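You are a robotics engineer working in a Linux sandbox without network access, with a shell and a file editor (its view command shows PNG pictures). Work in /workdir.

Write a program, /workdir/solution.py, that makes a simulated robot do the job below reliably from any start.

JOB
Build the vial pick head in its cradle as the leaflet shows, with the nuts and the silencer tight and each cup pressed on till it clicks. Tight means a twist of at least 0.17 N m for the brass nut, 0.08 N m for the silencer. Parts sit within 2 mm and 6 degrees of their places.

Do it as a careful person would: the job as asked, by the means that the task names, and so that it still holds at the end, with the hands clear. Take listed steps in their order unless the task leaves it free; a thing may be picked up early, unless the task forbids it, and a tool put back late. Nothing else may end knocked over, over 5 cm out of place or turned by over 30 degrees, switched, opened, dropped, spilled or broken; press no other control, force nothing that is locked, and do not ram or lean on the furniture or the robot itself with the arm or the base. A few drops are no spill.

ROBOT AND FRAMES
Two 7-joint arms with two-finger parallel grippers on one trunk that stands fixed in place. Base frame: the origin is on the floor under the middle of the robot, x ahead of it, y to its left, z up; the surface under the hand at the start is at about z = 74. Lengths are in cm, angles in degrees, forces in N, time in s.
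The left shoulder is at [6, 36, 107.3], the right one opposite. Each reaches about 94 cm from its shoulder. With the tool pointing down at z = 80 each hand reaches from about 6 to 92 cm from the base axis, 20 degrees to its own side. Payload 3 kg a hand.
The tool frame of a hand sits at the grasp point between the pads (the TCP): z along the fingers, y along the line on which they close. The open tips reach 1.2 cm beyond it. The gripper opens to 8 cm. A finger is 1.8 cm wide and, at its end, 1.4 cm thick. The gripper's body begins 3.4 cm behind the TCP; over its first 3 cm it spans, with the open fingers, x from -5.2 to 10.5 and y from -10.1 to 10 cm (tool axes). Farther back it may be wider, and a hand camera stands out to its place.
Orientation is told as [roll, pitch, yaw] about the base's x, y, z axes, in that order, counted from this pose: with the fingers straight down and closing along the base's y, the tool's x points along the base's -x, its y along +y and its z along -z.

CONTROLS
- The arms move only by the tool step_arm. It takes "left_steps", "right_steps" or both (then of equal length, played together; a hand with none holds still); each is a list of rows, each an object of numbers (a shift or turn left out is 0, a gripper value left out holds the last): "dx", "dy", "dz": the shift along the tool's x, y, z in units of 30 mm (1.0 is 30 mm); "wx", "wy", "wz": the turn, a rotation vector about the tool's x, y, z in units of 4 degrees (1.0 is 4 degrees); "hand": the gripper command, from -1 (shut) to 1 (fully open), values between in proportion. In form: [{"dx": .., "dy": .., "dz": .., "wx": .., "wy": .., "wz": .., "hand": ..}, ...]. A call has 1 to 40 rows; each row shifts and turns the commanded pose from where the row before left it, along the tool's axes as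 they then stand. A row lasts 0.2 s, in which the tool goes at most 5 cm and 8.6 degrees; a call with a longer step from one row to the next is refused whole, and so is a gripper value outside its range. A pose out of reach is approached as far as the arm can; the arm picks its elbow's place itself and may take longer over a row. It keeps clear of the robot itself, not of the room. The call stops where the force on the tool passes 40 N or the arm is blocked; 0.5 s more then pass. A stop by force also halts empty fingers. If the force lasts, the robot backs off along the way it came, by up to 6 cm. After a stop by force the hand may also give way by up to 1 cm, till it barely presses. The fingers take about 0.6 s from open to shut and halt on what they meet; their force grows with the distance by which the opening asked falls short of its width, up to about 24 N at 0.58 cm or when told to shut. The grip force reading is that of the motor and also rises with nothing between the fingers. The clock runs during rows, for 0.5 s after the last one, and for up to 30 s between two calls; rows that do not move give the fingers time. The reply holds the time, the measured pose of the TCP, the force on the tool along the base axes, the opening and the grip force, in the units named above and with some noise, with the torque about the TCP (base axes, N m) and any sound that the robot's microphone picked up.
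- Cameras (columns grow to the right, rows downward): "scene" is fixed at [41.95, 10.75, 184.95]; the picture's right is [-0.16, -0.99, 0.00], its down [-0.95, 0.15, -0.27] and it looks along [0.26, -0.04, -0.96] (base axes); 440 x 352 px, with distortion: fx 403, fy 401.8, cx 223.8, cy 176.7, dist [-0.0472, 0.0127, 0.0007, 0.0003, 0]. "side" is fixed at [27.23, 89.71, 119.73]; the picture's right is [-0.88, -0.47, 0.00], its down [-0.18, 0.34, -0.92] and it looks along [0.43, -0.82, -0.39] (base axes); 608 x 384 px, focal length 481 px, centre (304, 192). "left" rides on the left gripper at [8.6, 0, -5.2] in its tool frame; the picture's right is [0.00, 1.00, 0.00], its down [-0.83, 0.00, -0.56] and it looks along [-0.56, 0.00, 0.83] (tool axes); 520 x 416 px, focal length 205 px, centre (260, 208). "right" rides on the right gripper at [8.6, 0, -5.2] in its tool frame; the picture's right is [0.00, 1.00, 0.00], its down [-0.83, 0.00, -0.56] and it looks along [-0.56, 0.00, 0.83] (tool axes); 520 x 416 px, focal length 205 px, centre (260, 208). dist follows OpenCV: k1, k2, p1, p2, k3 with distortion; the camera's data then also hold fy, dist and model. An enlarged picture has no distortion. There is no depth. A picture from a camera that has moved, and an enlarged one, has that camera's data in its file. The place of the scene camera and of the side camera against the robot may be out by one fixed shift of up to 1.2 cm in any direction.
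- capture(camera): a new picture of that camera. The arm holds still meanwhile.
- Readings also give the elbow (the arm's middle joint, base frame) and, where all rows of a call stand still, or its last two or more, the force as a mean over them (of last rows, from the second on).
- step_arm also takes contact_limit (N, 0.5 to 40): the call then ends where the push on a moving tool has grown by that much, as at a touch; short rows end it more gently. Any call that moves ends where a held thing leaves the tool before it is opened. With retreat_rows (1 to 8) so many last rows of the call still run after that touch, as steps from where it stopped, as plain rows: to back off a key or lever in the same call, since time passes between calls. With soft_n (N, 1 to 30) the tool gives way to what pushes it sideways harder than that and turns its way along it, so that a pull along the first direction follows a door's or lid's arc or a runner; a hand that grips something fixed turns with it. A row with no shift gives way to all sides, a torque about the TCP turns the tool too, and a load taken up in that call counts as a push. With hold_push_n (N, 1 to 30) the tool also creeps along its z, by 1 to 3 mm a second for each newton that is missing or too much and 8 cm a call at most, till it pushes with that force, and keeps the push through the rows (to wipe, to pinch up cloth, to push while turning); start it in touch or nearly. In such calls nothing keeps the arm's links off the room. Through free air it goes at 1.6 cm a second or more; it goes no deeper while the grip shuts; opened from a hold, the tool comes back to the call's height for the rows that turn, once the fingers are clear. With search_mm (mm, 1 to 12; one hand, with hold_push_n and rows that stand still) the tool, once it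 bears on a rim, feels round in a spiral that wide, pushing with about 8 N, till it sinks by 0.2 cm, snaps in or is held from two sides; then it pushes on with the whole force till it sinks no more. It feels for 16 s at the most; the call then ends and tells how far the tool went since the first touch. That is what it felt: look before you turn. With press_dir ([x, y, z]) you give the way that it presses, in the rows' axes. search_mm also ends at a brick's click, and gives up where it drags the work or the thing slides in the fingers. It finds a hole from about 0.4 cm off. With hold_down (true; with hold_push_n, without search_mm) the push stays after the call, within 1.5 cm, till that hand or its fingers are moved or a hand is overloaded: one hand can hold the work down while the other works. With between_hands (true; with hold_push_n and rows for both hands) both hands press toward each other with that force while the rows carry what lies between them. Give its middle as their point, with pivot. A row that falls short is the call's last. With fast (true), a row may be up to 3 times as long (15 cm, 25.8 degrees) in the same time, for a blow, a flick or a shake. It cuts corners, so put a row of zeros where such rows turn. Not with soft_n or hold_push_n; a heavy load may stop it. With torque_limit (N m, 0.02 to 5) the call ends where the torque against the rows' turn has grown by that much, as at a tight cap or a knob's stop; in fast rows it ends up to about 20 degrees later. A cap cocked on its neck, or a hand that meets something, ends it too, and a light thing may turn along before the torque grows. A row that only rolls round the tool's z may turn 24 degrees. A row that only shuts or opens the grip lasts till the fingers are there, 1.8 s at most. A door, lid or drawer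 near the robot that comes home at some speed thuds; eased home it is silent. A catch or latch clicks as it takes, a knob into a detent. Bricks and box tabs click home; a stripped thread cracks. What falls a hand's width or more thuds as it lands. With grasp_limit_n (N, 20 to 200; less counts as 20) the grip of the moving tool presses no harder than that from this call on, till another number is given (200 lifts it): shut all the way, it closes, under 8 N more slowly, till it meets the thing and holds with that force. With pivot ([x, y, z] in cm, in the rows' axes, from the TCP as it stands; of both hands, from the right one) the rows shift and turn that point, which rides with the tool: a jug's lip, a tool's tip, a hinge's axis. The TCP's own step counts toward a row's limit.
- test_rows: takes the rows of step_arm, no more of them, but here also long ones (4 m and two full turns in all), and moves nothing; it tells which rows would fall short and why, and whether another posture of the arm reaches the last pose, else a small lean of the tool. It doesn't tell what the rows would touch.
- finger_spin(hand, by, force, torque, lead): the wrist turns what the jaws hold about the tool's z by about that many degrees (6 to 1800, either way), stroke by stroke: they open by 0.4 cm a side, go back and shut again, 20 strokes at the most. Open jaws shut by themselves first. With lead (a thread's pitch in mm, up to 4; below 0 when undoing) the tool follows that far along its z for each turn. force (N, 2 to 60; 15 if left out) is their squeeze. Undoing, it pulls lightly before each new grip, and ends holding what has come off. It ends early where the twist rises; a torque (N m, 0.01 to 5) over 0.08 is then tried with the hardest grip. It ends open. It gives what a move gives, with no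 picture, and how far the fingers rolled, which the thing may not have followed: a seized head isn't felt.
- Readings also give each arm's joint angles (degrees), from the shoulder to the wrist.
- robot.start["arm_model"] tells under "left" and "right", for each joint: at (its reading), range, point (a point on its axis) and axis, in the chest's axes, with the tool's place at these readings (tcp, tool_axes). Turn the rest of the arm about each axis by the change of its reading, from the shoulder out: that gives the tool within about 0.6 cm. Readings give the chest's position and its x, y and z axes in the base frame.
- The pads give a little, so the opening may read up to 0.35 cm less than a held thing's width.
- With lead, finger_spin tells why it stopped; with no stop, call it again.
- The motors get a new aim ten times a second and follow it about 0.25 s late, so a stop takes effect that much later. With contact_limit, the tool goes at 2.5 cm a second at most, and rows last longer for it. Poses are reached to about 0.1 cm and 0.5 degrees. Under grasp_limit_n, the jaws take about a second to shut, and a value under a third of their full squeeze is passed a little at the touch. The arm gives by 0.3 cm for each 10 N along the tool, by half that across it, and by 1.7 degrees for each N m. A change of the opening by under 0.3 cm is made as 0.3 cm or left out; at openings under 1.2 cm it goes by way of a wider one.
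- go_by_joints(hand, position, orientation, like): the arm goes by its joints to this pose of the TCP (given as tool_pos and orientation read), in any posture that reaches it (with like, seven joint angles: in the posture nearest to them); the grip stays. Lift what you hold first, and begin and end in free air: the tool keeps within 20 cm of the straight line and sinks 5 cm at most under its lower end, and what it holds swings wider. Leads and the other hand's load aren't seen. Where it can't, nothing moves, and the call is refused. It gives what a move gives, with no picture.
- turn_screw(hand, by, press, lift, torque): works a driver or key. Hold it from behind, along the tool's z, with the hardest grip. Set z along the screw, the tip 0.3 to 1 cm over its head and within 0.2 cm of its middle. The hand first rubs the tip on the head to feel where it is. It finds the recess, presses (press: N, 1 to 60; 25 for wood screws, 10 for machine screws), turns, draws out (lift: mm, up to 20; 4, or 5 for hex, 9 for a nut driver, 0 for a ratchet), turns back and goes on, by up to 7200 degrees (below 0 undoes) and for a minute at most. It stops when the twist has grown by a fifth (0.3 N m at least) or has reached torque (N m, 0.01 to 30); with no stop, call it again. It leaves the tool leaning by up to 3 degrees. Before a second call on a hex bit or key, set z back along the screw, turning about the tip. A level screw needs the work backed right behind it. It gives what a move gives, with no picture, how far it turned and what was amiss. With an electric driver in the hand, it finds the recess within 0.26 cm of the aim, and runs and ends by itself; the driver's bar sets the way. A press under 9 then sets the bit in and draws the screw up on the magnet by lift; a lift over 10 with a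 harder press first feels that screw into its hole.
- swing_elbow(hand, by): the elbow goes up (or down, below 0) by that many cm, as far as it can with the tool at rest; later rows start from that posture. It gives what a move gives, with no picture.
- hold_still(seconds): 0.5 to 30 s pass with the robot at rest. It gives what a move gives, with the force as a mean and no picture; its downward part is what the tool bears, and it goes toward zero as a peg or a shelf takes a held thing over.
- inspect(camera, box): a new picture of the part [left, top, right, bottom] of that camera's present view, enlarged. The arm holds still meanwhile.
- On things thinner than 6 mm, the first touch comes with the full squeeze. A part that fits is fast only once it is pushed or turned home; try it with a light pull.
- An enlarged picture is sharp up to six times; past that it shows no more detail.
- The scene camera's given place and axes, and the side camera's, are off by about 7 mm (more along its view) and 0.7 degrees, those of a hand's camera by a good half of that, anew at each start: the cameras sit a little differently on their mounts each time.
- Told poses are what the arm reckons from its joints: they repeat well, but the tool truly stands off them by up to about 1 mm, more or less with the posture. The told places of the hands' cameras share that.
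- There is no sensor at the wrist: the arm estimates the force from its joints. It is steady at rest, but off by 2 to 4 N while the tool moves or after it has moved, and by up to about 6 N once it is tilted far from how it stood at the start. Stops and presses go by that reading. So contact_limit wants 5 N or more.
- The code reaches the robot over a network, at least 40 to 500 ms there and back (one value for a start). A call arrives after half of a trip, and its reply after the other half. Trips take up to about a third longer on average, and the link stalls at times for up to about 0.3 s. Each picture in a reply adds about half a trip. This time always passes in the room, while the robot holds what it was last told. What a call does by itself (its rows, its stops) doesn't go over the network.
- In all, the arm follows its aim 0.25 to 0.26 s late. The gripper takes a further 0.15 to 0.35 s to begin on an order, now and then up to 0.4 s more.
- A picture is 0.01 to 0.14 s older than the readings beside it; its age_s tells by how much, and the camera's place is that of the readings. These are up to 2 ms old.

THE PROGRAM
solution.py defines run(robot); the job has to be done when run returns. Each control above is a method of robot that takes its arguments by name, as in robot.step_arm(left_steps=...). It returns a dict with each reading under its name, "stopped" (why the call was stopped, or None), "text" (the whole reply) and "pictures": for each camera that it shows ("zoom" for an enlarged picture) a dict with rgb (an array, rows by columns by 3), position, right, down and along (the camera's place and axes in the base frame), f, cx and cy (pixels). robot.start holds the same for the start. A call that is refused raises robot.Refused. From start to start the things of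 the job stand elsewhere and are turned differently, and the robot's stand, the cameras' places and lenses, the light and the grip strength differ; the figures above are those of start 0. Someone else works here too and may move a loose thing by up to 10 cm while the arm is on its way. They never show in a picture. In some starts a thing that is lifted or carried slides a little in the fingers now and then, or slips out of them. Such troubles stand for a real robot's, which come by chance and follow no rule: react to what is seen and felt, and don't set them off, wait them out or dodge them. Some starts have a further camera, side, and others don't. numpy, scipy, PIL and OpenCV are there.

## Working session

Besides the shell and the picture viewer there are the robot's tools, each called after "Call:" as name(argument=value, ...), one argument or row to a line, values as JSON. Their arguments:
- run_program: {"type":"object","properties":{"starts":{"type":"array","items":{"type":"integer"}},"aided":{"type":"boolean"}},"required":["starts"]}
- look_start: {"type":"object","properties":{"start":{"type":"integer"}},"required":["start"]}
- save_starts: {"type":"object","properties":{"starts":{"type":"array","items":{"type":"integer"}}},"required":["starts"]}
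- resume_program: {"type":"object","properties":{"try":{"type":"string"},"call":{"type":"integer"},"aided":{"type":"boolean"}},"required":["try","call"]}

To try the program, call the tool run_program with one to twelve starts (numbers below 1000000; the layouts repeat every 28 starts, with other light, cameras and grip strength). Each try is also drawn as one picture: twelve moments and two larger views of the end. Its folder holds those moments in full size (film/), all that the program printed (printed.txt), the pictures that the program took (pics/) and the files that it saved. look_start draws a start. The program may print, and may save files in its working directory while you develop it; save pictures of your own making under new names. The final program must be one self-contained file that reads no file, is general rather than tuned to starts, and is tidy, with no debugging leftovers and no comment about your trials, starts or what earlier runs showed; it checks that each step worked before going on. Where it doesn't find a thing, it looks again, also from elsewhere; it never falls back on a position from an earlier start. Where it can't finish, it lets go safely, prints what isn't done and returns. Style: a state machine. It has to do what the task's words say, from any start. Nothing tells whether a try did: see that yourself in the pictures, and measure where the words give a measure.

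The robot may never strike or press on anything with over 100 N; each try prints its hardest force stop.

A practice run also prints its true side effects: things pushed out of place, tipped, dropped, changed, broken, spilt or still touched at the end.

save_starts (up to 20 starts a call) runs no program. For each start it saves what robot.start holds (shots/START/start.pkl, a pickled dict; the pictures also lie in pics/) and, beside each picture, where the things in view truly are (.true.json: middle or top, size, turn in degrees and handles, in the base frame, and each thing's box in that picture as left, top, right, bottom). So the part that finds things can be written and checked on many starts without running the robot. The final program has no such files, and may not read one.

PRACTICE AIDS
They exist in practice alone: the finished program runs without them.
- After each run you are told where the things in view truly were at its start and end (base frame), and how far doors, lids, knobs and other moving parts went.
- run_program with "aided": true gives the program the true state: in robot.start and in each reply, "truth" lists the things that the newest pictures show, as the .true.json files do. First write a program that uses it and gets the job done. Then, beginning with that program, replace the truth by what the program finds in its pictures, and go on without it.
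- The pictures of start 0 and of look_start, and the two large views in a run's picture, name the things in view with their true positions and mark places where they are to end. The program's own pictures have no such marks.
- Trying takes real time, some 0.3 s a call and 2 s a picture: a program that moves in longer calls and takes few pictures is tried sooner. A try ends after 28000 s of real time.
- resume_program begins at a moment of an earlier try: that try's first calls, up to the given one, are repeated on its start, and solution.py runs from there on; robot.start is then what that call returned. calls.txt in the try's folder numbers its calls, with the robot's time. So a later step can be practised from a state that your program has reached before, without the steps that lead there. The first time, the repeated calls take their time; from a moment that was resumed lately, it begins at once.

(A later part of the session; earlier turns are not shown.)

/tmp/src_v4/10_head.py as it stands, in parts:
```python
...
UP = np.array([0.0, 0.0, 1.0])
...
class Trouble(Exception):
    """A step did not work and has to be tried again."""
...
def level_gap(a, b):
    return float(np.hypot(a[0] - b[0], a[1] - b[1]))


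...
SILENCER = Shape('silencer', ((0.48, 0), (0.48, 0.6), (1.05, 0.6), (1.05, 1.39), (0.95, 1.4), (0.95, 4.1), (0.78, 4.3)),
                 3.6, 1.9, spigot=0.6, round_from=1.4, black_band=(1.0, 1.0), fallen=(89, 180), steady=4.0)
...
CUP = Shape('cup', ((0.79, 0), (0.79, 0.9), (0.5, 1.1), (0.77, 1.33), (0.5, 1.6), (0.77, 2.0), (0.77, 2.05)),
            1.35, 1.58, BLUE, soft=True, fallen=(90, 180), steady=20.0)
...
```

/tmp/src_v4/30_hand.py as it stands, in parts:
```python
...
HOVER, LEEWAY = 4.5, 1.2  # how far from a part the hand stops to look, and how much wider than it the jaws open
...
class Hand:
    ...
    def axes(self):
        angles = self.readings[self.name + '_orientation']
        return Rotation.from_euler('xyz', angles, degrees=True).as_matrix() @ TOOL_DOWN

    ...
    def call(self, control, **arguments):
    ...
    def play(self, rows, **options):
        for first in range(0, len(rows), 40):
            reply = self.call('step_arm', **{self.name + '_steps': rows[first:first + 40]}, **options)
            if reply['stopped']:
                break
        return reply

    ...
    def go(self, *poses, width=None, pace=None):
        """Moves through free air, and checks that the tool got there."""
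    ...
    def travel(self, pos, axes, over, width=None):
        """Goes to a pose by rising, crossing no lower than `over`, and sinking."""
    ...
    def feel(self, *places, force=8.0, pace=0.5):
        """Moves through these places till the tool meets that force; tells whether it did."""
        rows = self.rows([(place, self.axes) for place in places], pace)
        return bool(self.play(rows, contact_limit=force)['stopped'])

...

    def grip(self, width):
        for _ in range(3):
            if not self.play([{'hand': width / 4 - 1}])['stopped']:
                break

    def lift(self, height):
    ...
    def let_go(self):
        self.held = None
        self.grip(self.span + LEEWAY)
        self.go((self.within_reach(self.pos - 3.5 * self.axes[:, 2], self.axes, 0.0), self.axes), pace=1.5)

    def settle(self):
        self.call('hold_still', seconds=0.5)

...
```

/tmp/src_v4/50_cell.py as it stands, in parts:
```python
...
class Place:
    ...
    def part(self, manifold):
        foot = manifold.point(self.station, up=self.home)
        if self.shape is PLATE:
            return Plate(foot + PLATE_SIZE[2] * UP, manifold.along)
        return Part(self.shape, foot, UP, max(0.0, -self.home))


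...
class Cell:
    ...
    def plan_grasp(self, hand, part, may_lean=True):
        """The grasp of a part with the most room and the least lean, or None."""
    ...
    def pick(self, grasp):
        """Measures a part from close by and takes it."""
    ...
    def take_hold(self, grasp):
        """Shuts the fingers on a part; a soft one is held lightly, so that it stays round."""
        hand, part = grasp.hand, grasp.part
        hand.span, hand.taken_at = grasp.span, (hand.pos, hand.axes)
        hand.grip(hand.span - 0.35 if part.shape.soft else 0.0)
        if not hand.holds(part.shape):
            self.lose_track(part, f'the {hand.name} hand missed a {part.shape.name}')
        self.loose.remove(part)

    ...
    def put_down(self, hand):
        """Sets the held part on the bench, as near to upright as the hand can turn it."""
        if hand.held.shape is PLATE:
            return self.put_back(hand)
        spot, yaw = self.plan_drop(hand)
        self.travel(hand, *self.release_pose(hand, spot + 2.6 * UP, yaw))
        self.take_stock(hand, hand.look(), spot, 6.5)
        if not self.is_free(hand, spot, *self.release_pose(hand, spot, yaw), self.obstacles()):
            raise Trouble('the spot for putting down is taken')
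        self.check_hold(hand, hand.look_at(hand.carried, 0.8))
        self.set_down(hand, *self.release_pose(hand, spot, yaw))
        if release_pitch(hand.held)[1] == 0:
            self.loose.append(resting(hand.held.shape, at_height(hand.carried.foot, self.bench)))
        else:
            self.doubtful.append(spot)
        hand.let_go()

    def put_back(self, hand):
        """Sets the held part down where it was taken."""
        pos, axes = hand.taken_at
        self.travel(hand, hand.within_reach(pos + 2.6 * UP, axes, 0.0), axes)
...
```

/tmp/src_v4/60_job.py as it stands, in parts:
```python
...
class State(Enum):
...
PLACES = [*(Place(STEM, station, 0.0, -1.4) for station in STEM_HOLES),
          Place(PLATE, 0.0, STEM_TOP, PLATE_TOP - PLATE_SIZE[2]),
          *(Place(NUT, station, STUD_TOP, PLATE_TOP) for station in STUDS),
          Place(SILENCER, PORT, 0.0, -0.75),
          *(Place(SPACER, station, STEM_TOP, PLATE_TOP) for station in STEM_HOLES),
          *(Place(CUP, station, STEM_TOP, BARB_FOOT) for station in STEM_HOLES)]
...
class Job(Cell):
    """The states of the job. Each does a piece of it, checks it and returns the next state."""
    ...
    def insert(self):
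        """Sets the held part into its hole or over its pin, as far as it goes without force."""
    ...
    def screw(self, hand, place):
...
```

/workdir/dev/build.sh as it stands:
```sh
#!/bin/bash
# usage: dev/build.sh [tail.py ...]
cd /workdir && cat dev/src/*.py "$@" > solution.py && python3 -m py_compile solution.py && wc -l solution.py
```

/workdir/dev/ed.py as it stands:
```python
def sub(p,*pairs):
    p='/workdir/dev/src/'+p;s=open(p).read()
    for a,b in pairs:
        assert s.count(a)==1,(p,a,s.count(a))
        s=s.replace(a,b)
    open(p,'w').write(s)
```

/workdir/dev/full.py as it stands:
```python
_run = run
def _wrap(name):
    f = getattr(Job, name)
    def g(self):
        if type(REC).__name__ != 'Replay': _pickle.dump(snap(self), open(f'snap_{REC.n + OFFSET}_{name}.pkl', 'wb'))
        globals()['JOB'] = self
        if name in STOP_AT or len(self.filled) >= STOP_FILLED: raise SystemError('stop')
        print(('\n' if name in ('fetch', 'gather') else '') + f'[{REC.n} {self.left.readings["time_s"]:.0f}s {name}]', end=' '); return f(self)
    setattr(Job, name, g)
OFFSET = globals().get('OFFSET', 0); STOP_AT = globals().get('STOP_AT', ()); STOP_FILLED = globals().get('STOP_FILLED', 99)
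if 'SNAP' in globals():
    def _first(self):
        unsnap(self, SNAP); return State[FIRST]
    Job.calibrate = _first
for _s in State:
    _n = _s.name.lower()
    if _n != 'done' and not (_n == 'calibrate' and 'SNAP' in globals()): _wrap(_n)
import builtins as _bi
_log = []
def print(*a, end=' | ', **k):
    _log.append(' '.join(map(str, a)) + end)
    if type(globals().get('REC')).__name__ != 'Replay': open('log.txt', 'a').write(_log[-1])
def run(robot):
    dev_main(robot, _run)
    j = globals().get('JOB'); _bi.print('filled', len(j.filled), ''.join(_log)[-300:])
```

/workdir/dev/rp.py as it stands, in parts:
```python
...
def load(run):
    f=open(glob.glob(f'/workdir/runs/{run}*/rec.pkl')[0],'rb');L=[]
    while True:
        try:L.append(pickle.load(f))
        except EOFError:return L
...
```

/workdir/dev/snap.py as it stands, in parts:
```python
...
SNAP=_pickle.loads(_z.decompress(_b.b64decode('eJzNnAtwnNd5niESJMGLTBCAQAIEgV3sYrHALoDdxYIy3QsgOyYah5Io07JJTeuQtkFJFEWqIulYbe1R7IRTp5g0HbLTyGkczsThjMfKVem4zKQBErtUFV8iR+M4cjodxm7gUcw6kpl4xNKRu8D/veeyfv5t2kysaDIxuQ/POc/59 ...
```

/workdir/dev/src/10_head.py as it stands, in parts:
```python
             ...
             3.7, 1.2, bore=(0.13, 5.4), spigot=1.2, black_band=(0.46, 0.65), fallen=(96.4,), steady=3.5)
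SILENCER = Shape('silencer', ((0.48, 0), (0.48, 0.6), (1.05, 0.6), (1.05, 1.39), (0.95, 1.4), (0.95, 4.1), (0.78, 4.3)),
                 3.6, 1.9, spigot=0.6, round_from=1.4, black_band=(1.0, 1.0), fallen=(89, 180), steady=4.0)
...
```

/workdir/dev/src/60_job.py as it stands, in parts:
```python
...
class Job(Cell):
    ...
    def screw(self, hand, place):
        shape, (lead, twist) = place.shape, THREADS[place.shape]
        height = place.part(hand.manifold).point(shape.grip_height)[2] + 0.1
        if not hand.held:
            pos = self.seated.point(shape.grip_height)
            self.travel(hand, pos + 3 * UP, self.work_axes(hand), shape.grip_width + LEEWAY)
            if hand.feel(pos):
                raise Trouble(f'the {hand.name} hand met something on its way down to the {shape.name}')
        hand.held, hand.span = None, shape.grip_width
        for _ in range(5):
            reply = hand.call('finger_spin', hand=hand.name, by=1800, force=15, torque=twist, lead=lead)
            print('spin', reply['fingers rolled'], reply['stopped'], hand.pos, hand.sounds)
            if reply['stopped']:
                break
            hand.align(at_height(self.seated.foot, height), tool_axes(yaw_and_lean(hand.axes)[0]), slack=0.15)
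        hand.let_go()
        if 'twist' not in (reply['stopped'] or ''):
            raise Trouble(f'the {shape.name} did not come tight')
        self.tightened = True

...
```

```bash
cd /workdir; ls runs/023_start8 | head -12; cat dev/mksnap.py; cat > dev/x5.py <<'E'

def _exp(self):
    L, R = self.left, self.right
    cup = min((p for p in self.loose if p.shape is CUP), key=lambda p: level_gap(p.foot, (69, -26)))
    g = self.plan_grasp(R, cup, False); self.travel(R, g.pos + HOVER * UP, g.axes, 2.8); R.settle()
    R.feel(g.pos)
    for name, seq in (('1.3', (1.3,)), ('via1.3', (1.75, 1.3)), ('1.36', (1.36,)), ('via1.23', (1.75, 1.23))):
        print('\n' + name)
        for k in range(6):
            R.go((g.pos + 0.4 * UP + R.axes[:, 1] * (0.06, -0.06, 0.0)[k % 3], g.axes), (g.pos + R.axes[:, 1] * (0.06, -0.06, 0.0)[k % 3], g.axes))
            for w in seq: r = R.play([{'hand': w / 4 - 1}])
            print(R.width, r['right_grip_force'], (r['stopped'] or '')[30:50]); R.grip(2.8)
    R.go((g.pos + 4 * UP, g.axes))
    sil = next(p for p in self.loose if p.shape is SILENCER)
    self.pick(self.plan_grasp(L, sil)); self.put_down(L)
    sil = next(p for p in self.loose if p.shape is SILENCER)
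    self.pick(self.plan_grasp(R, sil, False))
    self.filled = PLACES[:8]; place = self.place
    self.insert(); self.screw(R, place)
    R.go((R.pos + 3.5 * R.axes[:, 2], R.axes), pace=1.0)
    def ang():
        r = R.robot.capture(camera='scene'); r2 = R.robot.capture(camera='right')
        return [t for t in (r2.get('truth') or r.get('truth')) if 'silencer' in str(t.get('name'))]
    print('\nA0', ang())
    for by, tq in ((60, 0.13), (60, 0.13), (-60, 0.08), (90, 0.13), (90, 0.17), (90, 0.21), (90, 0.25), (-60, 0.17), (90, 0.25)):
        r = R.call('finger_spin', hand='right', by=by, force=15, torque=tq, lead=0.907 * np.sign(by))
        print('\n', by, tq, r['fingers rolled'], r['stopped'], R.sounds, [{k: v for k, v in t.items() if k in ('turn', 'middle', 'turned')} for t in ang()])
    R.let_go()
    return State.DONE
def _exp2(self):
    try: return _exp(self)
    except Trouble as t: print('TROUBLE', t); return State.DONE
Job.gather = _exp2
E
python3 dev/mksnap.py 023_start8 71_gather; dev/build.sh dev/rec.py dev/snap.py dev/x5.py dev/full.py
```

```text
calls.txt
film
film.png
log.txt
pics
printed.txt
rec.pkl
snap_0_calibrate.pkl
snap_105_relay.pkl
snap_112_gather.pkl
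snap_112_survey.pkl
snap_118_relay.pkl
import sys,glob,pickle,zlib,base64,os
f=sorted(glob.glob(f'/workdir/runs/{sys.argv[1]}*/snap_{sys.argv[2]}*.pkl'));assert len(f)==1,f
d=pickle.load(open(f[0],'rb'));print(f[0]);_,n,state=os.path.basename(f[0])[:-4].split('_',2)
open('/workdir/dev/snap.py','w').write("import zlib as _z, base64 as _b\nOFFSET=%s;FIRST=%r\nSNAP=_pickle.loads(_z.decompress(_b.b64decode(%r)))\n"%(n,state.upper(),base64.b64encode(zlib.compress(pickle.dumps(d))).decode()))
/workdir/runs/023_start8/snap_71_gather.pkl
1969 solution.py
```

Call:
resume_program(
  try="023_start8",
  call=71,
  aided=true,
)

```text
start 8: the program ran to its end; ended at 489 s after 151 calls; force stops 2, the hardest at 40 N; side effects: none; picture: runs/024_start8/film.png
truly, at the start (base frame, cm): red keeper plate middle [80.7, 43.1, 74.5], turned -76.0 degrees; cup stem middle [63.1, 44.2, 77.1], turned -55.0 degrees; yellow spacer middle [65.7, -1.7, 74.9], turned -83.0 degrees; cup stem middle [65.3, 41.1, 77.1], turned -55.0 degrees; yellow spacer middle [58.5, -5.3, 74.9], turned -91.0 degrees; cup stem middle [67.5, 38.0, 77.1], turned -55.0 degrees; yellow spacer middle [61.6, -14.7, 74.9], turned -107.0 degrees; cup stem middle [69.7, 34.9, 77.1], turned -55.0 degrees; yellow spacer middle [61.1, -19.6, 74.9], turned -77.0 degrees; cup stem middle [71.9, 31.8, 77.1], turned -55.0 degrees; yellow spacer middle [60.7, -27.9, 74.9], turned -118.0 degrees; silencer middle [60.9, 47.3, 77.1], turned -55.0 degrees; suction cup middle [60.1, -10.4, 75.0], turned -117.0 degrees; suction cup middle [80.7, -13.7, 75.0], turned -54.0 degrees; suction cup middle [69.8, -18.1, 75.0], turned -122.0 degrees; suction cup middle [69.1, -26.4, 75.0], turned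 -102.0 degrees
truly, at the end (base frame, cm): red keeper plate middle [80.7, 43.1, 74.5], turned -76.0 degrees; cup stem middle [63.1, 44.2, 77.1], turned -55.0 degrees; yellow spacer middle [65.7, -1.7, 74.9], turned -83.0 degrees; cup stem middle [65.3, 41.1, 77.1], turned -55.0 degrees; yellow spacer middle [58.5, -5.3, 74.9], turned -91.0 degrees; cup stem middle [67.5, 38.0, 77.1], turned -55.0 degrees; yellow spacer middle [61.6, -14.7, 74.9], turned -107.0 degrees; cup stem middle [69.7, 34.9, 77.1], turned -55.0 degrees; yellow spacer middle [61.1, -19.6, 74.9], turned -77.0 degrees; cup stem middle [71.9, 31.8, 77.1], turned -55.0 degrees; yellow spacer middle [60.7, -27.9, 74.9], turned -118.0 degrees; silencer middle [77.0, -1.4, 80.0], turned -5.0 degrees; suction cup middle [60.1, -10.4, 75.0], turned -117.0 degrees; suction cup middle [80.7, -13.7, 75.0], turned -54.0 degrees; suction cup middle [69.8, -18.1, 75.0], turned -122.0 degrees; suction cup middle [69.2, -26.4, 75.0], turned -114.0 degrees
filled 8 rose to the torque asked for  [{}] | 
 90 0.25 2.0 the twist at the wrist rose to the torque asked for  [{}] | 
 -60 0.17 -60.0 None  [{}] | 
 90 0.25 90.0 None  [{}] | calls 151 cpu 4 {'step_arm': (111, 328), 'hold_still': (4, 9), 'inspect': (4, 5), 'capture': (21, 26), 'finger_spin': (11, 443)} |
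```

```bash
cd /workdir; cat runs/024_start8/log.txt | cut -c1-700
```

```text
[0 100s gather] 
1.3 | 1.03 32.9  the held thing left | 1.03 30.8  the held thing left | 1.03 30.7  the held thing left | 1.03 32.9  the held thing left | 1.27 6.7  the held thing left | 1.3 5.7  the held thing left | 
via1.3 | 1.03 33.2  the held thing left | 1.32 5.5  | 1.32 5.2  | 1.4 3.1  | 1.03 31.5  the held thing left | 1.03 32.4  the held thing left | 
1.36 | 1.38 3.4  | 1.05 26.4  the held thing left | 1.03 26.8  the held thing left | 1.32 4.3  the held thing left | 1.4 2.9  | 1.32 4.8  the held thing left | 
via1.23 | 1.27 6.7  | 1.05 28.4  the held thing left | 1.03 29.7  the held thing left | 1.13 13.7  the force on the to | 1.03 30.3  the held thing left | 1.22 8.5  the held thing left | pick silencer 0 0.99 | hold [-0.02 -0.01 -0.03] 0.1 0.99 | pick silencer 0 1.0 | [109 257s insert] hold [-0.05  0.02 -0.  ] 0.4 0.99 | mouth [-0.01 -0.06  0.  ] | short 0.33 | spin 1070.0 None [76.86 -1.44 81.5 ]  | spin 364.0 the twist at the wrist rose to the torque asked for [76.97 -1.45 81.55]  | 
A0 [{'name': 'silencer', 'centre': [77.0, -1.4, 80.0], 'size': [2.0, 2.0, 4.3], 'yaw': 2.0, 'tilt': 0, 'foot_top_z': [77.8, 82.1]}] | 
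 60 0.13 2.0 the twist at the wrist rose to the torque asked for  [{}] | 
 60 0.13 2.0 the twist at the wrist rose to the torque asked for  [{}] | 
 -60 0.08 -1.0 the twist at the wrist rose to the torque asked for  [{}] | 
 90 0.13 13.0 the twist at the wrist rose to the torque asked for  [{}] | 
 90 0.17 2.0 the twist at the wrist rose to the torque asked for  [{}] | 
 90 0.21 2.0 the twist at the wrist rose to the torque asked for  [{}] | 
 90 0.25 2.0 the twist at the wrist rose to the torque asked for  [{}] | 
 -60 0.17 -60.0 None  [{}] | 
 90 0.25 90.0 None  [{}] | calls 151 cpu 4 {'step_arm': (111, 328), 'hold_still': (4, 9), 'inspect': (4, 5), 'capture': (21, 26), 'finger_spin': (11, 443)} | 
```

```bash
cd /workdir/dev; python3 - <<'E'
import pickle
f=open(f'../runs/024_start8/rec.pkl','rb'); n=0
while True:
    try: name,kw,r=pickle.load(f)
    except EOFError: break
    if name=='finger_spin': print(n,kw['by'],kw['torque'],r['time_s'],r['right_tool_pos'],r['right_orientation'],r['right_gripper_width'],r['right_grip_force'],r['right_force'],r['right_wrist_torque'],r['fingers rolled'], r['text'].split('\n')[-1][:150] if n>135 else '')
    if name=='capture' and kw['camera']=='right': print('    ',[(t['yaw'],t['centre']) for t in r['truth'] if t['name']=='silencer'])
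    n+=1
E
```

```text
115 1800 0.13 330.7 [76.86, -1.44, 81.5] [0.1, 0.1, -80.2] 3.1 0.0 [1.3, 1.1, 0.9] [0.01, -0.01, 0.01] 1070.0 
117 1800 0.13 374.8 [76.97, -1.45, 81.55] [0.3, -0.6, 92.4] 3.0 0.0 [-0.1, 0.1, -1.5] [0.01, -0.2, -0.01] 364.0 
     [(2.0, [77.0, -1.4, 80.0])]
123 60 0.13 391.4 [77.02, -1.39, 81.58] [0.5, -0.6, 90.8] 3.1 0.1 [0.7, 0.1, 0.1] [-0.07, -0.03, 0.15] 2.0 
     [(-1.0, [77.0, -1.4, 80.0])]
126 60 0.13 404.1 [76.99, -1.38, 81.58] [0.6, -0.6, 85.8] 3.08 0.1 [-0.6, 0.5, 0.1] [0.05, -0.13, 0.09] 2.0 
     [(-2.0, [77.0, -1.4, 80.0])]
129 -60 0.08 416.6 [77.0, -1.38, 81.6] [0.5, -0.6, 87.1] 3.05 0.1 [1.0, 1.4, 0.2] [-0.05, 0.02, -0.05] -1.0 
     [(1.0, [77.0, -1.4, 80.0])]
132 90 0.13 430.1 [77.02, -1.35, 81.62] [0.4, -0.7, 71.4] 3.05 0.2 [-0.6, -1.3, 0.0] [0.34, -0.31, 0.01] 13.0 
     [(-2.0, [77.0, -1.4, 80.0])]
135 90 0.17 442.9 [77.01, -1.38, 81.63] [0.4, -0.8, 63.2] 2.97 0.1 [0.2, 0.8, -1.1] [-0.12, -0.08, 0.18] 2.0 
     [(-3.0, [77.0, -1.4, 80.0])]
138 90 0.21 455.5 [77.05, -1.37, 81.64] [0.4, -1.0, 52.7] 2.97 0.0 [0.4, 0.5, -1.0] [0.03, -0.17, 0.02] 2.0 stopped: the twist at the wrist rose to the torque asked for
     [(-3.0, [77.0, -1.4, 80.0])]
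141 90 0.25 468.7 [77.07, -1.4, 81.65] [0.5, -1.1, 37.4] 3.05 0.1 [0.8, 0.7, -0.5] [0.02, -0.05, 0.07] 2.0 stopped: the twist at the wrist rose to the torque asked for
     [(-1.0, [77.0, -1.4, 80.0])]
144 -60 0.17 476.6 [76.99, -1.34, 81.68] [-0.8, -1.1, 97.3] 3.05 0.0 [0.8, 0.0, -1.1] [0.27, 0.01, 0.05] -60.0 strokes: 1
     [(57.0, [77.0, -1.4, 80.0])]
147 90 0.25 485.5 [77.08, -1.42, 81.66] [0.9, -0.8, 7.1] 2.94 0.1 [0.8, 1.2, -1.7] [-0.11, 0.03, -0.03] 90.0 strokes: 2
     [(-5.0, [77.0, -1.4, 80.0])]
```

```bash
cd /workdir; sed -n 114,124p runs/024_start8/calls.txt; head -3 runs/024_start8/calls.txt; tail -2 runs/024_start8/calls.txt; ls runs/024_start8/*.pkl; cd dev; python3 - <<'E'
import pickle,collections
c=collections.Counter()
for run in ('023_start8','024_start8'):
  f=open(f'../runs/{run}/rec.pkl','rb')
  while True:
    try: name,kw,r=pickle.load(f)
    except EOFError: break
    if isinstance(r,dict):
        c.update(t['name'] for t in r.get('truth') or [])
print(c)
E
```

```text
114 156.5 s step_arm
115 157.9 s step_arm
116 158.9 s step_arm
117 160.1 s step_arm
118 161.2 s step_arm
119 162.5 s step_arm
120 163.7 s step_arm
121 165.0 s step_arm
122 166.0 s step_arm
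123 167.3 s step_arm
124 168.6 s step_arm
1 2.5 s step_arm
2 4.8 s step_arm
3 5.0 s capture
221 486.9 s step_arm
222 488.5 s step_arm
runs/024_start8/rec.pkl
runs/024_start8/snap_180_insert.pkl
runs/024_start8/snap_71_gather.pkl
Counter({'cup stem': 3910, 'yellow spacer': 3910, 'suction cup': 3128, 'red keeper plate': 782, 'silencer': 782})
```

```bash
cd /workdir; sed -n 186,193p runs/024_start8/calls.txt; cat > dev/x6.py <<'E'

def _exp(self):
    L, R = self.left, self.right
    R.held = None; R.span = 1.9
    def ang():
        return [t['yaw'] for t in R.readings['truth'] if 'silencer' in t['name']][0]
    def look():
        R.call('capture', camera='right'); return ang()
    def sweep(n, d, pic=False, **o):
        out = []
        for _ in range(n):
            r = R.play([{'wz': d / 4}], **o)
            out.append((R.readings['right_orientation'][2], r['right_wrist_torque'][2], look() if pic else 0))
        return np.array(out, float)
    print('A0', look())
    f = sweep(8, 1.0); print('\nFREE', f[:, 1])
    R.play([{'hand': -1}], grasp_limit_n=20); print('grip', R.readings['right_grip_force'], look())
    s = sweep(14, 1.0, True); print('\nG20', s.T)
    R.grip(3.1); print('open', look())
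    for limit in (20, 200, 20, 200):
        f = sweep(10, 1.0); R.play([{'hand': -1}], grasp_limit_n=limit); g = R.readings['right_grip_force']
        s = sweep(14, 1.0); R.grip(3.1)
        print('\nCYCLE', limit, g, f[:, 1], s[:, 1], 'diff', round(s[5:, 1].mean() - f[3:, 1].mean(), 2), look(), R.sounds)
    R.play([{'hand': -1}], grasp_limit_n=200)
    s = sweep(20, -1.0, True); print('\nBACK', s.T)
    s = sweep(24, 1.0, True); print('\nFORTH', s.T)
    R.let_go()
    cup = min((p for p in self.loose if p.shape is CUP), key=lambda p: level_gap(p.foot, (69, -26)))
    g = self.plan_grasp(R, cup, False); self.travel(R, g.pos + HOVER * UP, g.axes, 2.8); R.settle()
    R.feel(g.pos)
    for name, seq in (('1.3', (1.3,)), ('1.38', (1.38,)), ('shut', (0.0,))):
        print('\n' + name)
        for k in range(6):
            R.go((g.pos + 0.4 * UP + R.axes[:, 1] * (0.06, -0.06, 0.0)[k % 3], g.axes), (g.pos + R.axes[:, 1] * (0.06, -0.06, 0.0)[k % 3], g.axes))
            for w in seq: r = R.play([{'hand': w / 4 - 1}], grasp_limit_n=20)
            print(R.width, r['right_grip_force'], (r['stopped'] or '')[30:50]); R.grip(2.8)
    R.go((g.pos + 4 * UP, g.axes))
    return State.DONE
def _exp2(self):
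    try: return _exp(self)
    except Trouble as t: print('TROUBLE', t); return State.DONE
Job.insert = _exp2
E
python3 dev/mksnap.py 024_start8 180_insert; dev/build.sh dev/rec.py dev/snap.py dev/x6.py dev/full.py
```

```text
186 330.7 s finger_spin
187 331.6 s step_arm
188 374.8 s finger_spin
189 375.6 s step_arm
190 377.2 s step_arm
191 379.1 s step_arm
192 379.2 s capture
193 379.5 s capture
/workdir/runs/024_start8/snap_180_insert.pkl
1978 solution.py
```

Call:
resume_program(
  try="024_start8",
  call=191,
  aided=true,
)

```text
start 8: the program ran to its end; ended at 635 s after 298 calls; force stops 2, the hardest at 40 N; side effects: none; picture: runs/025_start8/film.png
truly, at the start (base frame, cm): red keeper plate middle [80.7, 43.1, 74.5], turned -76.0 degrees; cup stem middle [63.1, 44.2, 77.1], turned -55.0 degrees; yellow spacer middle [65.7, -1.7, 74.9], turned -83.0 degrees; cup stem middle [65.3, 41.1, 77.1], turned -55.0 degrees; yellow spacer middle [58.5, -5.3, 74.9], turned -91.0 degrees; cup stem middle [67.5, 38.0, 77.1], turned -55.0 degrees; yellow spacer middle [61.6, -14.7, 74.9], turned -107.0 degrees; cup stem middle [69.7, 34.9, 77.1], turned -55.0 degrees; yellow spacer middle [61.1, -19.6, 74.9], turned -77.0 degrees; cup stem middle [71.9, 31.8, 77.1], turned -55.0 degrees; yellow spacer middle [60.7, -27.9, 74.9], turned -118.0 degrees; silencer middle [60.9, 47.3, 77.1], turned -55.0 degrees; suction cup middle [60.1, -10.4, 75.0], turned -117.0 degrees; suction cup middle [80.7, -13.7, 75.0], turned -54.0 degrees; suction cup middle [69.8, -18.1, 75.0], turned -122.0 degrees; suction cup middle [69.1, -26.4, 75.0], turned -102.0 degrees
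truly, at the end (base frame, cm): red keeper plate middle [80.7, 43.1, 74.5], turned -76.0 degrees; cup stem middle [63.1, 44.2, 77.1], turned -55.0 degrees; yellow spacer middle [65.7, -1.7, 74.9], turned -83.0 degrees; cup stem middle [65.3, 41.1, 77.1], turned -55.0 degrees; yellow spacer middle [58.5, -5.3, 74.9], turned -91.0 degrees; cup stem middle [67.5, 38.0, 77.1], turned -55.0 degrees; yellow spacer middle [61.6, -14.7, 74.9], turned -107.0 degrees; cup stem middle [69.7, 34.9, 77.1], turned -55.0 degrees; yellow spacer middle [61.1, -19.6, 74.9], turned -77.0 degrees; cup stem middle [71.9, 31.8, 77.1], turned -55.0 degrees; yellow spacer middle [60.7, -27.9, 74.9], turned -118.0 degrees; silencer middle [77.0, -1.4, 80.0], turned -5.0 degrees; suction cup middle [60.1, -10.4, 75.0], turned -117.0 degrees; suction cup middle [80.7, -13.7, 75.0], turned -54.0 degrees; suction cup middle [69.8, -18.1, 75.0], turned -122.0 degrees; suction cup middle [69.1, -26.4, 75.0], turned -114.0 degrees
filled 8  4.9  | 1.35 3.7  the held thing left | 1.46 1.3  | 1.32 4.3  the held thing left | 1.4 2.4  | 1.05 25.8  the held thing left | 
shut | 1.13 15.8  | 1.13 15.6  | 1.11 17.2  | 1.11 16.2  | 1.13 17.2  | 1.13 16.9  | calls 298 cpu 3 {'capture': (65, 67), 'step_arm': (232, 254), 'hold_still': (1, 1)} |
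```

```bash
cd /workdir; cat runs/025_start8/log.txt | cut -c1-700
```

```text
[0 379s insert] A0 2.0 | 
FREE [ 0.15  0.08  0.05  0.03 -0.05  0.07  0.17  0.27] | grip 20.3 2.0 | 
G20 [[83.6  82.7  81.7  80.8  79.7  78.8  77.7  76.8  75.7  74.7  73.8  72.7  71.8  70.9 ]
 [ 0.24  0.2   0.09  0.07  0.08  0.09  0.02  0.08  0.14  0.19  0.19  0.1   0.21  0.25]
 [ 2.    1.    0.    0.   -1.   -2.   -2.   -3.   -3.   -3.   -4.   -4.   -5.   -5.  ]] | open -5.0 | 
CYCLE 20 19.9 [0.3  0.24 0.09 0.27 0.12 0.05 0.16 0.13 0.08 0.08] [0.29 0.18 0.24 0.26 0.3  0.33 0.17 0.24 0.32 0.31 0.27 0.33 0.23 0.22] diff 0.14 -5.0  | 
CYCLE 200 41.0 [ 0.    0.02  0.09 -0.14 -0.05 -0.04 -0.05 -0.09 -0.19 -0.11] [0.29 0.53 0.56 0.39 0.63 0.56 0.45 0.3  0.44 0.41 0.5  0.51 0.42 0.45] diff 0.54 -5.0  | 
CYCLE 20 19.4 [ 0.05  0.12  0.17  0.05  0.   -0.05 -0.03 -0.07  0.05  0.06] [0.11 0.16 0.05 0.33 0.37 0.56 0.33 0.43 0.3  0.38 0.47 0.41 0.28 0.22] diff 0.37 -5.0  | 
CYCLE 200 40.9 [ 0.14  0.02  0.18  0.08  0.1   0.14  0.1   0.12  0.01 -0.07] [0.26 0.16 0.19 0.17 0.14 0.15 0.29 0.37 0.39 0.43 0.4  0.37 0.45 0.38] diff 0.29 -5.0  | 
BACK [[-24.8  -23.9  -22.8  -21.8  -20.8  -19.8  -18.6  -17.8  -16.8  -15.8  -14.8  -13.7  -12.7  -11.7  -10.8   -9.7   -8.8   -7.8   -6.7   -5.8 ]
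 [ -0.21  -0.2   -0.21  -0.11  -0.12  -0.03  -0.13  -0.2   -0.17  -0.06   0.09   0.11  -0.03  -0.01  -0.1   -0.06  -0.15  -0.09  -0.2   -0.11]
 [ -4.    -3.    -3.    -2.    -1.    -1.     0.     0.     1.     2.     2.     3.     3.     4.     5.     5.     6.     7.     8.     9.  ]] | 
FORTH [[ -6.4   -7.4   -8.4   -9.4  -10.3  -11.3  -12.1  -13.1  -14.3  -15.3  -16.4  -17.1  -18.3  -19.2  -20.3  -20.8  -21.5  -22.6  -23.5  -24.5  -25.6  -26.5  -27.9  -28.7 ]
 [ -0.02  -0.08  -0.11  -0.16  -0.02  -0.02   0.02   0.1    0.22   0.23   0.29   0.21   0.19   0.14   0.23   0.37   0.6    0.73   0.74   0.59   0.71   0.61   0.55   0.55]
 [  9.     8.     7.     6.     6.     4.     4.     3.     2.     1.    -1.    -1.    -3.    -3.    -5.    -5.    -5.    -5.    -5.    -5.    -5.    -5.    -5.    -5.  ]] | 
1.3 | 1.32 5.4  the held thing left | 1.03 30.6  the held thing left | 1.32 5.8  the held thing left | 1.27 6.1  the held thing left | 1.03 32.4  the held thing left | 1.32 5.2  | 
1.38 | 1.35 4.9  | 1.35 3.7  the held thing left | 1.46 1.3  | 1.32 4.3  the held thing left | 1.4 2.4  | 1.05 25.8  the held thing left | 
shut | 1.13 15.8  | 1.13 15.6  | 1.11 17.2  | 1.11 16.2  | 1.13 17.2  | 1.13 16.9  | calls 298 cpu 3 {'capture': (65, 67), 'step_arm': (232, 254), 'hold_still': (1, 1)} | 
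```

```bash
cd /workdir/dev; cat ed.py; python3 - <<'E'
from ed import sub
sub('src/30_hand.py',
("""    def grip(self, width):
        for _ in range(3):
            if not self.play([{'hand': width / 4 - 1}])['stopped']:
                break
""","""    def grip(self, width, gently=False):
        for _ in range(3):
            if not self.play([{'hand': width / 4 - 1}], grasp_limit_n=20 if gently else 200)['stopped']:
                break

    def wring(self, angle):
        \"\"\"Turns what stands between the open fingers slowly on by that angle, or till they slip on it.\"\"\"
        self.play([{'wz': -angle / 16}] * 4)
        self.grip(0.0)
        self.play([{'wz': angle / 48}] * 12 + [{'wz': 0.0}])
"""))
sub('src/50_cell.py',
('''"""Shuts the fingers on a part; a soft one is held lightly, so that it stays round."""''','''"""Shuts the fingers on a part, gently if it is soft."""'''),
("hand.grip(hand.span - 0.35 if part.shape.soft else 0.0)","hand.grip(0.0, gently=part.shape.soft)"))
sub('src/60_job.py',
("""        hand.let_go()
        if 'twist' not in (reply['stopped'] or ''):
            raise Trouble(f'the {shape.name} did not come tight')
        self.tightened = True
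""","""        self.tightened = 'twist' in (reply['stopped'] or '')
        if self.tightened:
            hand.wring(20)
        hand.let_go()
        if not self.tightened:
            raise Trouble(f'the {shape.name} did not come tight')
"""))
E
ls ../runs/022_start7/*.pkl; tail -3 ../runs/022_start7/calls.txt; cat ../runs/022_start7/log.txt | cut -c1-600 | tail -20
```

```text
def sub(p,*pairs):
    p='/workdir/dev/src/'+p;s=open(p).read()
    for a,b in pairs:
        assert s.count(a)==1,(p,a,s.count(a))
        s=s.replace(a,b)
    open(p,'w').write(s)
../runs/022_start7/rec.pkl
../runs/022_start7/snap_357_fetch.pkl
401 1124.0 s step_arm
402 1125.3 s hold_still
403 1125.6 s inspect

[0 1010s fetch] hold [-0.01 -0.01  0.02] 112.2 0.83 | note nut [58.31 16.09 75.  ] 68 -18 0.87 | 
RIGHT nut [('left', np.float64(9.9), (np.float64(71.9070587759699), array([0., 0., 0.]))), ('right', np.float64(9.9), (np.float64(71.9070587759699), array([0., 0., 0.])))] | pick nut 67 0.97 | 17 release [ 0. 90.  0.] | hold [ 0.11  0.02 -0.47] 93.2 0.99 | note nut [58.02 17.55 75.17] 91 -40 0.93 | note spacer [68.11  6.54 74.97] 0 95 0.56 | 
RIGHT nut [('left', np.float64(6.2), (np.float64(-40.36906641900277), array([31.09, 36.57, -0.  ]))), ('right', np.float64(6.3), (np.float64(-40.36906641900277), array([31.09, 36.57, -0.  ])))] | pick nut 91 0.79 | 34 release [-33.61   0.     9.37] | note cup [59.04  9.53 75.05] 0 -134 1.0 | note cup [66.3  11.04 75.07] 0 -85 0.99 | hold [-0.02  0.    0.02] 9.7 0.71 | 
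RIGHT stem [] | 
FAKE 43 | pick cup 180 0.54 | TROUBLE a cup is not where it was seen | calls 46 cpu 30 {'step_arm': (27, 98), 'capture': (5, 5), 'inspect': (11, 15), 'hold_still': (3, 2)} | Traceback (most recent call last):
  File "<stdin>", line 2, in <module>
  File "/workdir/dev/ed.py", line 2, in sub
    p='/workdir/dev/src/'+p;s=open(p).read()
                              ~~~~^^^
FileNotFoundError: [Errno 2] No such file or directory: '/workdir/dev/src/src/30_hand.py'
```

```bash
cd /workdir/dev; python3 - <<'E'
from ed import sub
sub('30_hand.py',
("""    def grip(self, width):
        for _ in range(3):
            if not self.play([{'hand': width / 4 - 1}])['stopped']:
                break
""","""    def grip(self, width, gently=False):
        for _ in range(3):
            if not self.play([{'hand': width / 4 - 1}], grasp_limit_n=20 if gently else 200)['stopped']:
                break

    def wring(self, angle):
        \"\"\"Turns what stands between the open fingers slowly on by that angle, or till they slip on it.\"\"\"
        self.play([{'wz': -angle / 16}] * 4)
        self.grip(0.0)
        self.play([{'wz': angle / 48}] * 12 + [{'wz': 0.0}])
"""))
sub('50_cell.py',
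('''"""Shuts the fingers on a part; a soft one is held lightly, so that it stays round."""''','''"""Shuts the fingers on a part, gently if it is soft."""'''),
("hand.grip(hand.span - 0.35 if part.shape.soft else 0.0)","hand.grip(0.0, gently=part.shape.soft)"))
sub('60_job.py',
("""        hand.let_go()
        if 'twist' not in (reply['stopped'] or ''):
            raise Trouble(f'the {shape.name} did not come tight')
        self.tightened = True
""","""        self.tightened = 'twist' in (reply['stopped'] or '')
        if self.tightened:
            hand.wring(20)
        hand.let_go()
        if not self.tightened:
            raise Trouble(f'the {shape.name} did not come tight')
"""))
E
cat drop.py; python3 - <<'E'
import pickle
d=pickle.load(open('/workdir/runs/022_start7/snap_357_fetch.pkl','rb'))
for k,v in d.items():
    if k!='leaflet': print(k,str(v)[:2500])
E
```

```text
def _exp(self):
    L, R = self.left, self.right
    rng = np.random.default_rng(1)
    def truth():
        print('TRUTH', [(t.get('name'), np.round(t['centre'], 1).tolist(), t.get('tilt'), t.get('yaw')) for t in REC.truth if t.get('tilt', 0) > 5])
    def first(shape, hand):
        for part in sorted((p for p in self.loose if p.shape is shape), key=lambda p: -p.foot[1]):
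            axes = self.plan_grasp(hand, part, 0)
            if axes is not None:
                self.pick(hand, part, axes); return
    # 1. can a stem stand?
    first(STEM, L); self.put_down(L); stood = self.loose[-1]
    L.settle(); seen, share = fit_part(stood, [L.look_at(stood, 1.0)], (1, 1, 0.03), reach=0.8); print('stood', seen.foot - stood.foot, share)
    def drop(shape, spot, yaw, pitch, height):
        first(shape, L)
        axes = tool_axes(yaw) @ turn([0, pitch, 0])
        pos = np.array([spot[0], spot[1], self.bench + height])
        self.travel(L, pos, axes)
        L.grip(5.0); L.held = None; L.call('hold_still', seconds=3); print(shape.name, L.sounds); L.sounds = ''
        L.look()
    drop(STEM, (68, 22), -60, 0, 9)
    drop(SILENCER, (72, 31), -60, 0, 9)
    drop(NUT, (75, 39), -90, 15, 8)
    drop(CUP, (70, 46), -40, 35, 6)
    drop(SPACER, (77, 50), -120, 35, 6)
    for place in ((72, 28, 74), (72, 44, 74), (66, 10, 74)):
        self.overlook(L, np.array(place, float))
    truth()
    r = REC.test_rows(left_steps=[{'dz': -3.0}, {'wy': 10.0}, {'dx': -30.0}])
    print({k: v for k, v in r.items() if k not in ('pictures', 'truth')})
    return State.DONE
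Job.fetch = _exp
bench 74.0687868752323
rack ('Bar', {'top': ('A', [62.25, 34.6404, 75.6688]), 'along': ('A', [-0.0, -1.0, -0.0])})
loose [('Plate', {'top': ('A', [88.0112, 35.3032, 75.0688]), 'along': ('A', [0.0712, 0.9975, 0.0])}), ('Part', {'shape': ('Shape', 'SPACER'), 'foot': ('A', [57.396, -1.6018, 74.064]), 'axis': ('A', [-0.0, -0.0, 1.0]), 'sunk': 0.0, 'pinch': ('A', [0.0, 0.0, 0.0])}), ('Part', {'shape': ('Shape', 'SPACER'), 'foot': ('A', [58.9356, -19.7172, 74.0641]), 'axis': ('A', [-0.0, 0.0, 1.0]), 'sunk': 0.0, 'pinch': ('A', [0.0, 0.0, 0.0])}), ('Part', {'shape': ('Shape', 'CUP'), 'foot': ('A', [61.957, -13.1596, 74.0677]), 'axis': ('A', [-0.0, -0.0, 1.0]), 'sunk': 0.0, 'pinch': ('A', [0.0, 0.0, 0.0])}), ('Part', {'shape': ('Shape', 'CUP'), 'foot': ('A', [65.6748, -12.0088, 74.0669]), 'axis': ('A', [-0.0, -0.0, 1.0]), 'sunk': 0.0, 'pinch': ('A', [0.0, 0.0, 0.0])}), ('Part', {'shape': ('Shape', 'CUP'), 'foot': ('A', [62.0176, 3.4034, 74.0688]), 'axis': ('A', [0.0, 0.0, 1.0]), 'sunk': 0.0, 'pinch': ('A', [0.0, 0.0, 0.0])}), ('Part', {'shape': ('Shape', 'CUP'), 'foot': ('A', [59.0261, 9.4519, 74.0688]), 'axis': ('A', [0.0, 0.0, 1.0]), 'sunk': 0.0, 'pinch': ('A', [0.0, 0.0, 0.0])}), ('Part', {'shape': ('Shape', 'SPACER'), 'foot': ('A', [66.5759, 1.9765, 74.0688]), 'axis': ('A', [0.0, 0.0, 1.0]), 'sunk': 0.0, 'pinch': ('A', [0.0, 0.0, 0.0])}), ('Part', {'shape': ('Shape', 'NUT'), 'foot': ('A', [57.4932, 4.9539, 74.0688]), 'axis': ('A', [0.0, 0.0, 1.0]), 'sunk': 0.0, 'pinch': ('A', [0.0, 0.0, 0.0])}), ('Part', {'shape': ('Shape', 'SPACER'), 'foot': ('A', [80.6685, 56.1574, 74.0654]), 'axis': ('A', [-0.0, 0.0, 1.0]), 'sunk': 0.0, 'pinch': ('A', [0.0, 0.0, 0.0])}), ('Part', {'shape': ('Shape', 'STEM'), 'foot': ('A', [61.9867, -1.1626, 74.0655]), 'axis': ('A', [-0.0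, -0.0, 1.0]), 'sunk': 0.0, 'pinch': ('A', [0.0, 0.0, 0.0])}), ('Part', {'shape': ('Shape', 'STEM'), 'foot': ('A', [65.4727, 23.6129, 75.1534]), 'axis': ('A', [0.4148, 0.9031, -0.1113]), 'sunk': 0.0, 'pinch': ('A', [0.0, 0.0, 0.0])}), ('Part', {'shape': ('Shape', 'CUP'), 'foot': ('A', [66.1456, 11.0832, 74.0688]), 'axis': ('A', [0.0, 0.0, 1.0]), 'sunk': 0.0, 'pinch': ('A', [0.0, 0.0, 0.0])}), ('Part', {'shape': ('Shape', 'STEM'), 'foot': ('A', [62.0244, 24.9986, 74.4714]), 'axis': ('A', [0.0, -0.0, 1.0]), 'sunk': 1.2, 'pinch': ('A', [0.0, 0.0, 0.0])}), ('Part', {'shape': ('Shape', 'STEM'), 'foot': ('A', [61.9933, 28.7963, 74.4683]), 'axis': ('A', [0.0, -0.0, 1.0]), 'sunk': 1.2, 'pinch': ('A', [0.0, 0.0, 0.0])}), ('Part', {'shape': ('Shape', 'STEM'), 'foot': ('A', [61.9671, 32.595, 74.4709]), 'axis': ('A', [0.0, -0.0, 1.0]), 's
filled []
doubtful []
seated None
tightened False
troubles 2
steps 4
remarks []
left {'mount': ('A', [-0.053, 0.1516, -0.2453, -0.2532, 0.1291, 0.0242]), 'manifold': ('Bar', {'top': ('A', [77.0323, 11.9752, 78.6488]), 'along': ('A', [-0.0004, -1.0, 0.0])}), 'held': ('Part', {'shape': ('Shape', 'NUT'), 'foot': ('A', [-0.3559, -0.0, -0.5049]), 'axis': ('A', [0.2706, 0.0, 0.9627]), 'sunk': 0.0, 'pinch': ('A', [0.0, 0.0, 0.0])}), 'span': 2.2}
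right {'mount': ('A', [0.2133, -0.2349, -0.1808, 0.181, -0.0225, -0.0052]), 'manifold': ('Bar', {'top': ('A', [77.0106, 11.9564, 78.5697]), 'along': ('A', [0.001, -1.0, 0.0])}), 'held': None, 'span': 0.0}
```

```bash
cd /workdir; python3 dev/mksnap.py 022_start7 357_fetch; cat > dev/x7.py <<'E'

SNAP['left']['held'] = None; SNAP['troubles'] = 0; FIRST = 'SURVEY'; OFFSET = 403; STOP_FILLED = 5
E
dev/build.sh dev/rec.py dev/snap.py dev/x7.py dev/full.py
```

```text
/workdir/runs/022_start7/snap_357_fetch.pkl
1946 solution.py
```

Call:
resume_program(
  try="022_start7",
  call=403,
  aided=true,
)

```text
start 7: the program ran to its end; ended at 3469 s after 386 calls; force stops 0; side effects: none; picture: runs/026_start7/film.png
truly, at the start (base frame, cm): red keeper plate middle [88.5, 35.2, 74.5], turned -94.0 degrees; cup stem middle [61.9, 40.2, 77.1], turned -90.0 degrees; yellow spacer middle [57.4, -1.5, 74.9], turned -122.0 degrees; cup stem middle [61.9, 36.4, 77.1], turned -90.0 degrees; yellow spacer middle [75.7, -14.6, 74.9], turned -113.0 degrees; cup stem middle [61.9, 32.6, 77.1], turned -90.0 degrees; yellow spacer middle [63.3, -21.3, 74.9], turned -94.0 degrees; cup stem middle [62.0, 28.8, 77.1], turned -90.0 degrees; yellow spacer middle [58.9, -19.7, 74.9], turned -80.0 degrees; cup stem middle [62.0, 25.0, 77.1], turned -90.0 degrees; yellow spacer middle [57.8, -24.1, 74.9], turned -66.0 degrees; silencer middle [61.9, 44.0, 77.1], turned -90.0 degrees; suction cup middle [62.0, -13.2, 75.0], turned -64.0 degrees; suction cup middle [65.7, -12.0, 75.0], turned -105.0 degrees; suction cup middle [69.9, -13.3, 75.0], turned -67.0 degrees; suction cup middle [74.5, -24.3, 75.0], turned -69.0 degrees
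truly, at the end (base frame, cm): red keeper plate middle [88.5, 35.2, 74.5], turned -94.0 degrees; cup stem middle [77.0, 9.4, 79.9], turned -121.0 degrees; yellow spacer middle [57.4, -1.5, 74.9], turned -122.0 degrees; cup stem middle [66.3, 27.9, 74.8], turned 151.0 degrees; yellow spacer middle [66.6, 2.0, 74.9], turned -113.0 degrees; cup stem middle [77.0, 14.5, 79.9], turned -129.0 degrees; yellow spacer middle [68.1, 6.5, 74.9], turned -94.0 degrees; cup stem middle [77.0, 11.9, 79.9], turned -129.0 degrees; yellow spacer middle [58.9, -19.7, 74.9], turned -80.0 degrees; cup stem middle [77.0, 7.0, 79.9], turned -129.0 degrees; yellow spacer middle [80.6, 56.1, 74.9], turned 64.0 degrees; silencer middle [63.5, 8.1, 76.1], turned -169.0 degrees; suction cup middle [62.0, -13.2, 75.0], turned -64.0 degrees; suction cup middle [65.7, -12.0, 75.0], turned -105.0 degrees; suction cup middle [62.1, 3.5, 75.0], turned -65.0 degrees; suction cup middle [59.0, 9.5, 75.0], turned -68.0 degrees
filled 4 | [385 3403s finish] not done: 1 x stem | not done: 1 x keeper plate | not done: 2 x nut | not done: 1 x silencer | not done: 5 x spacer | not done: 5 x cup | 4 of 19 parts are fitted. | calls 386 cpu 1947 {'step_arm': (104, 431), 'capture': (33, 33), 'inspect': (241, 1200), 'hold_still': (8, 9)} |
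```

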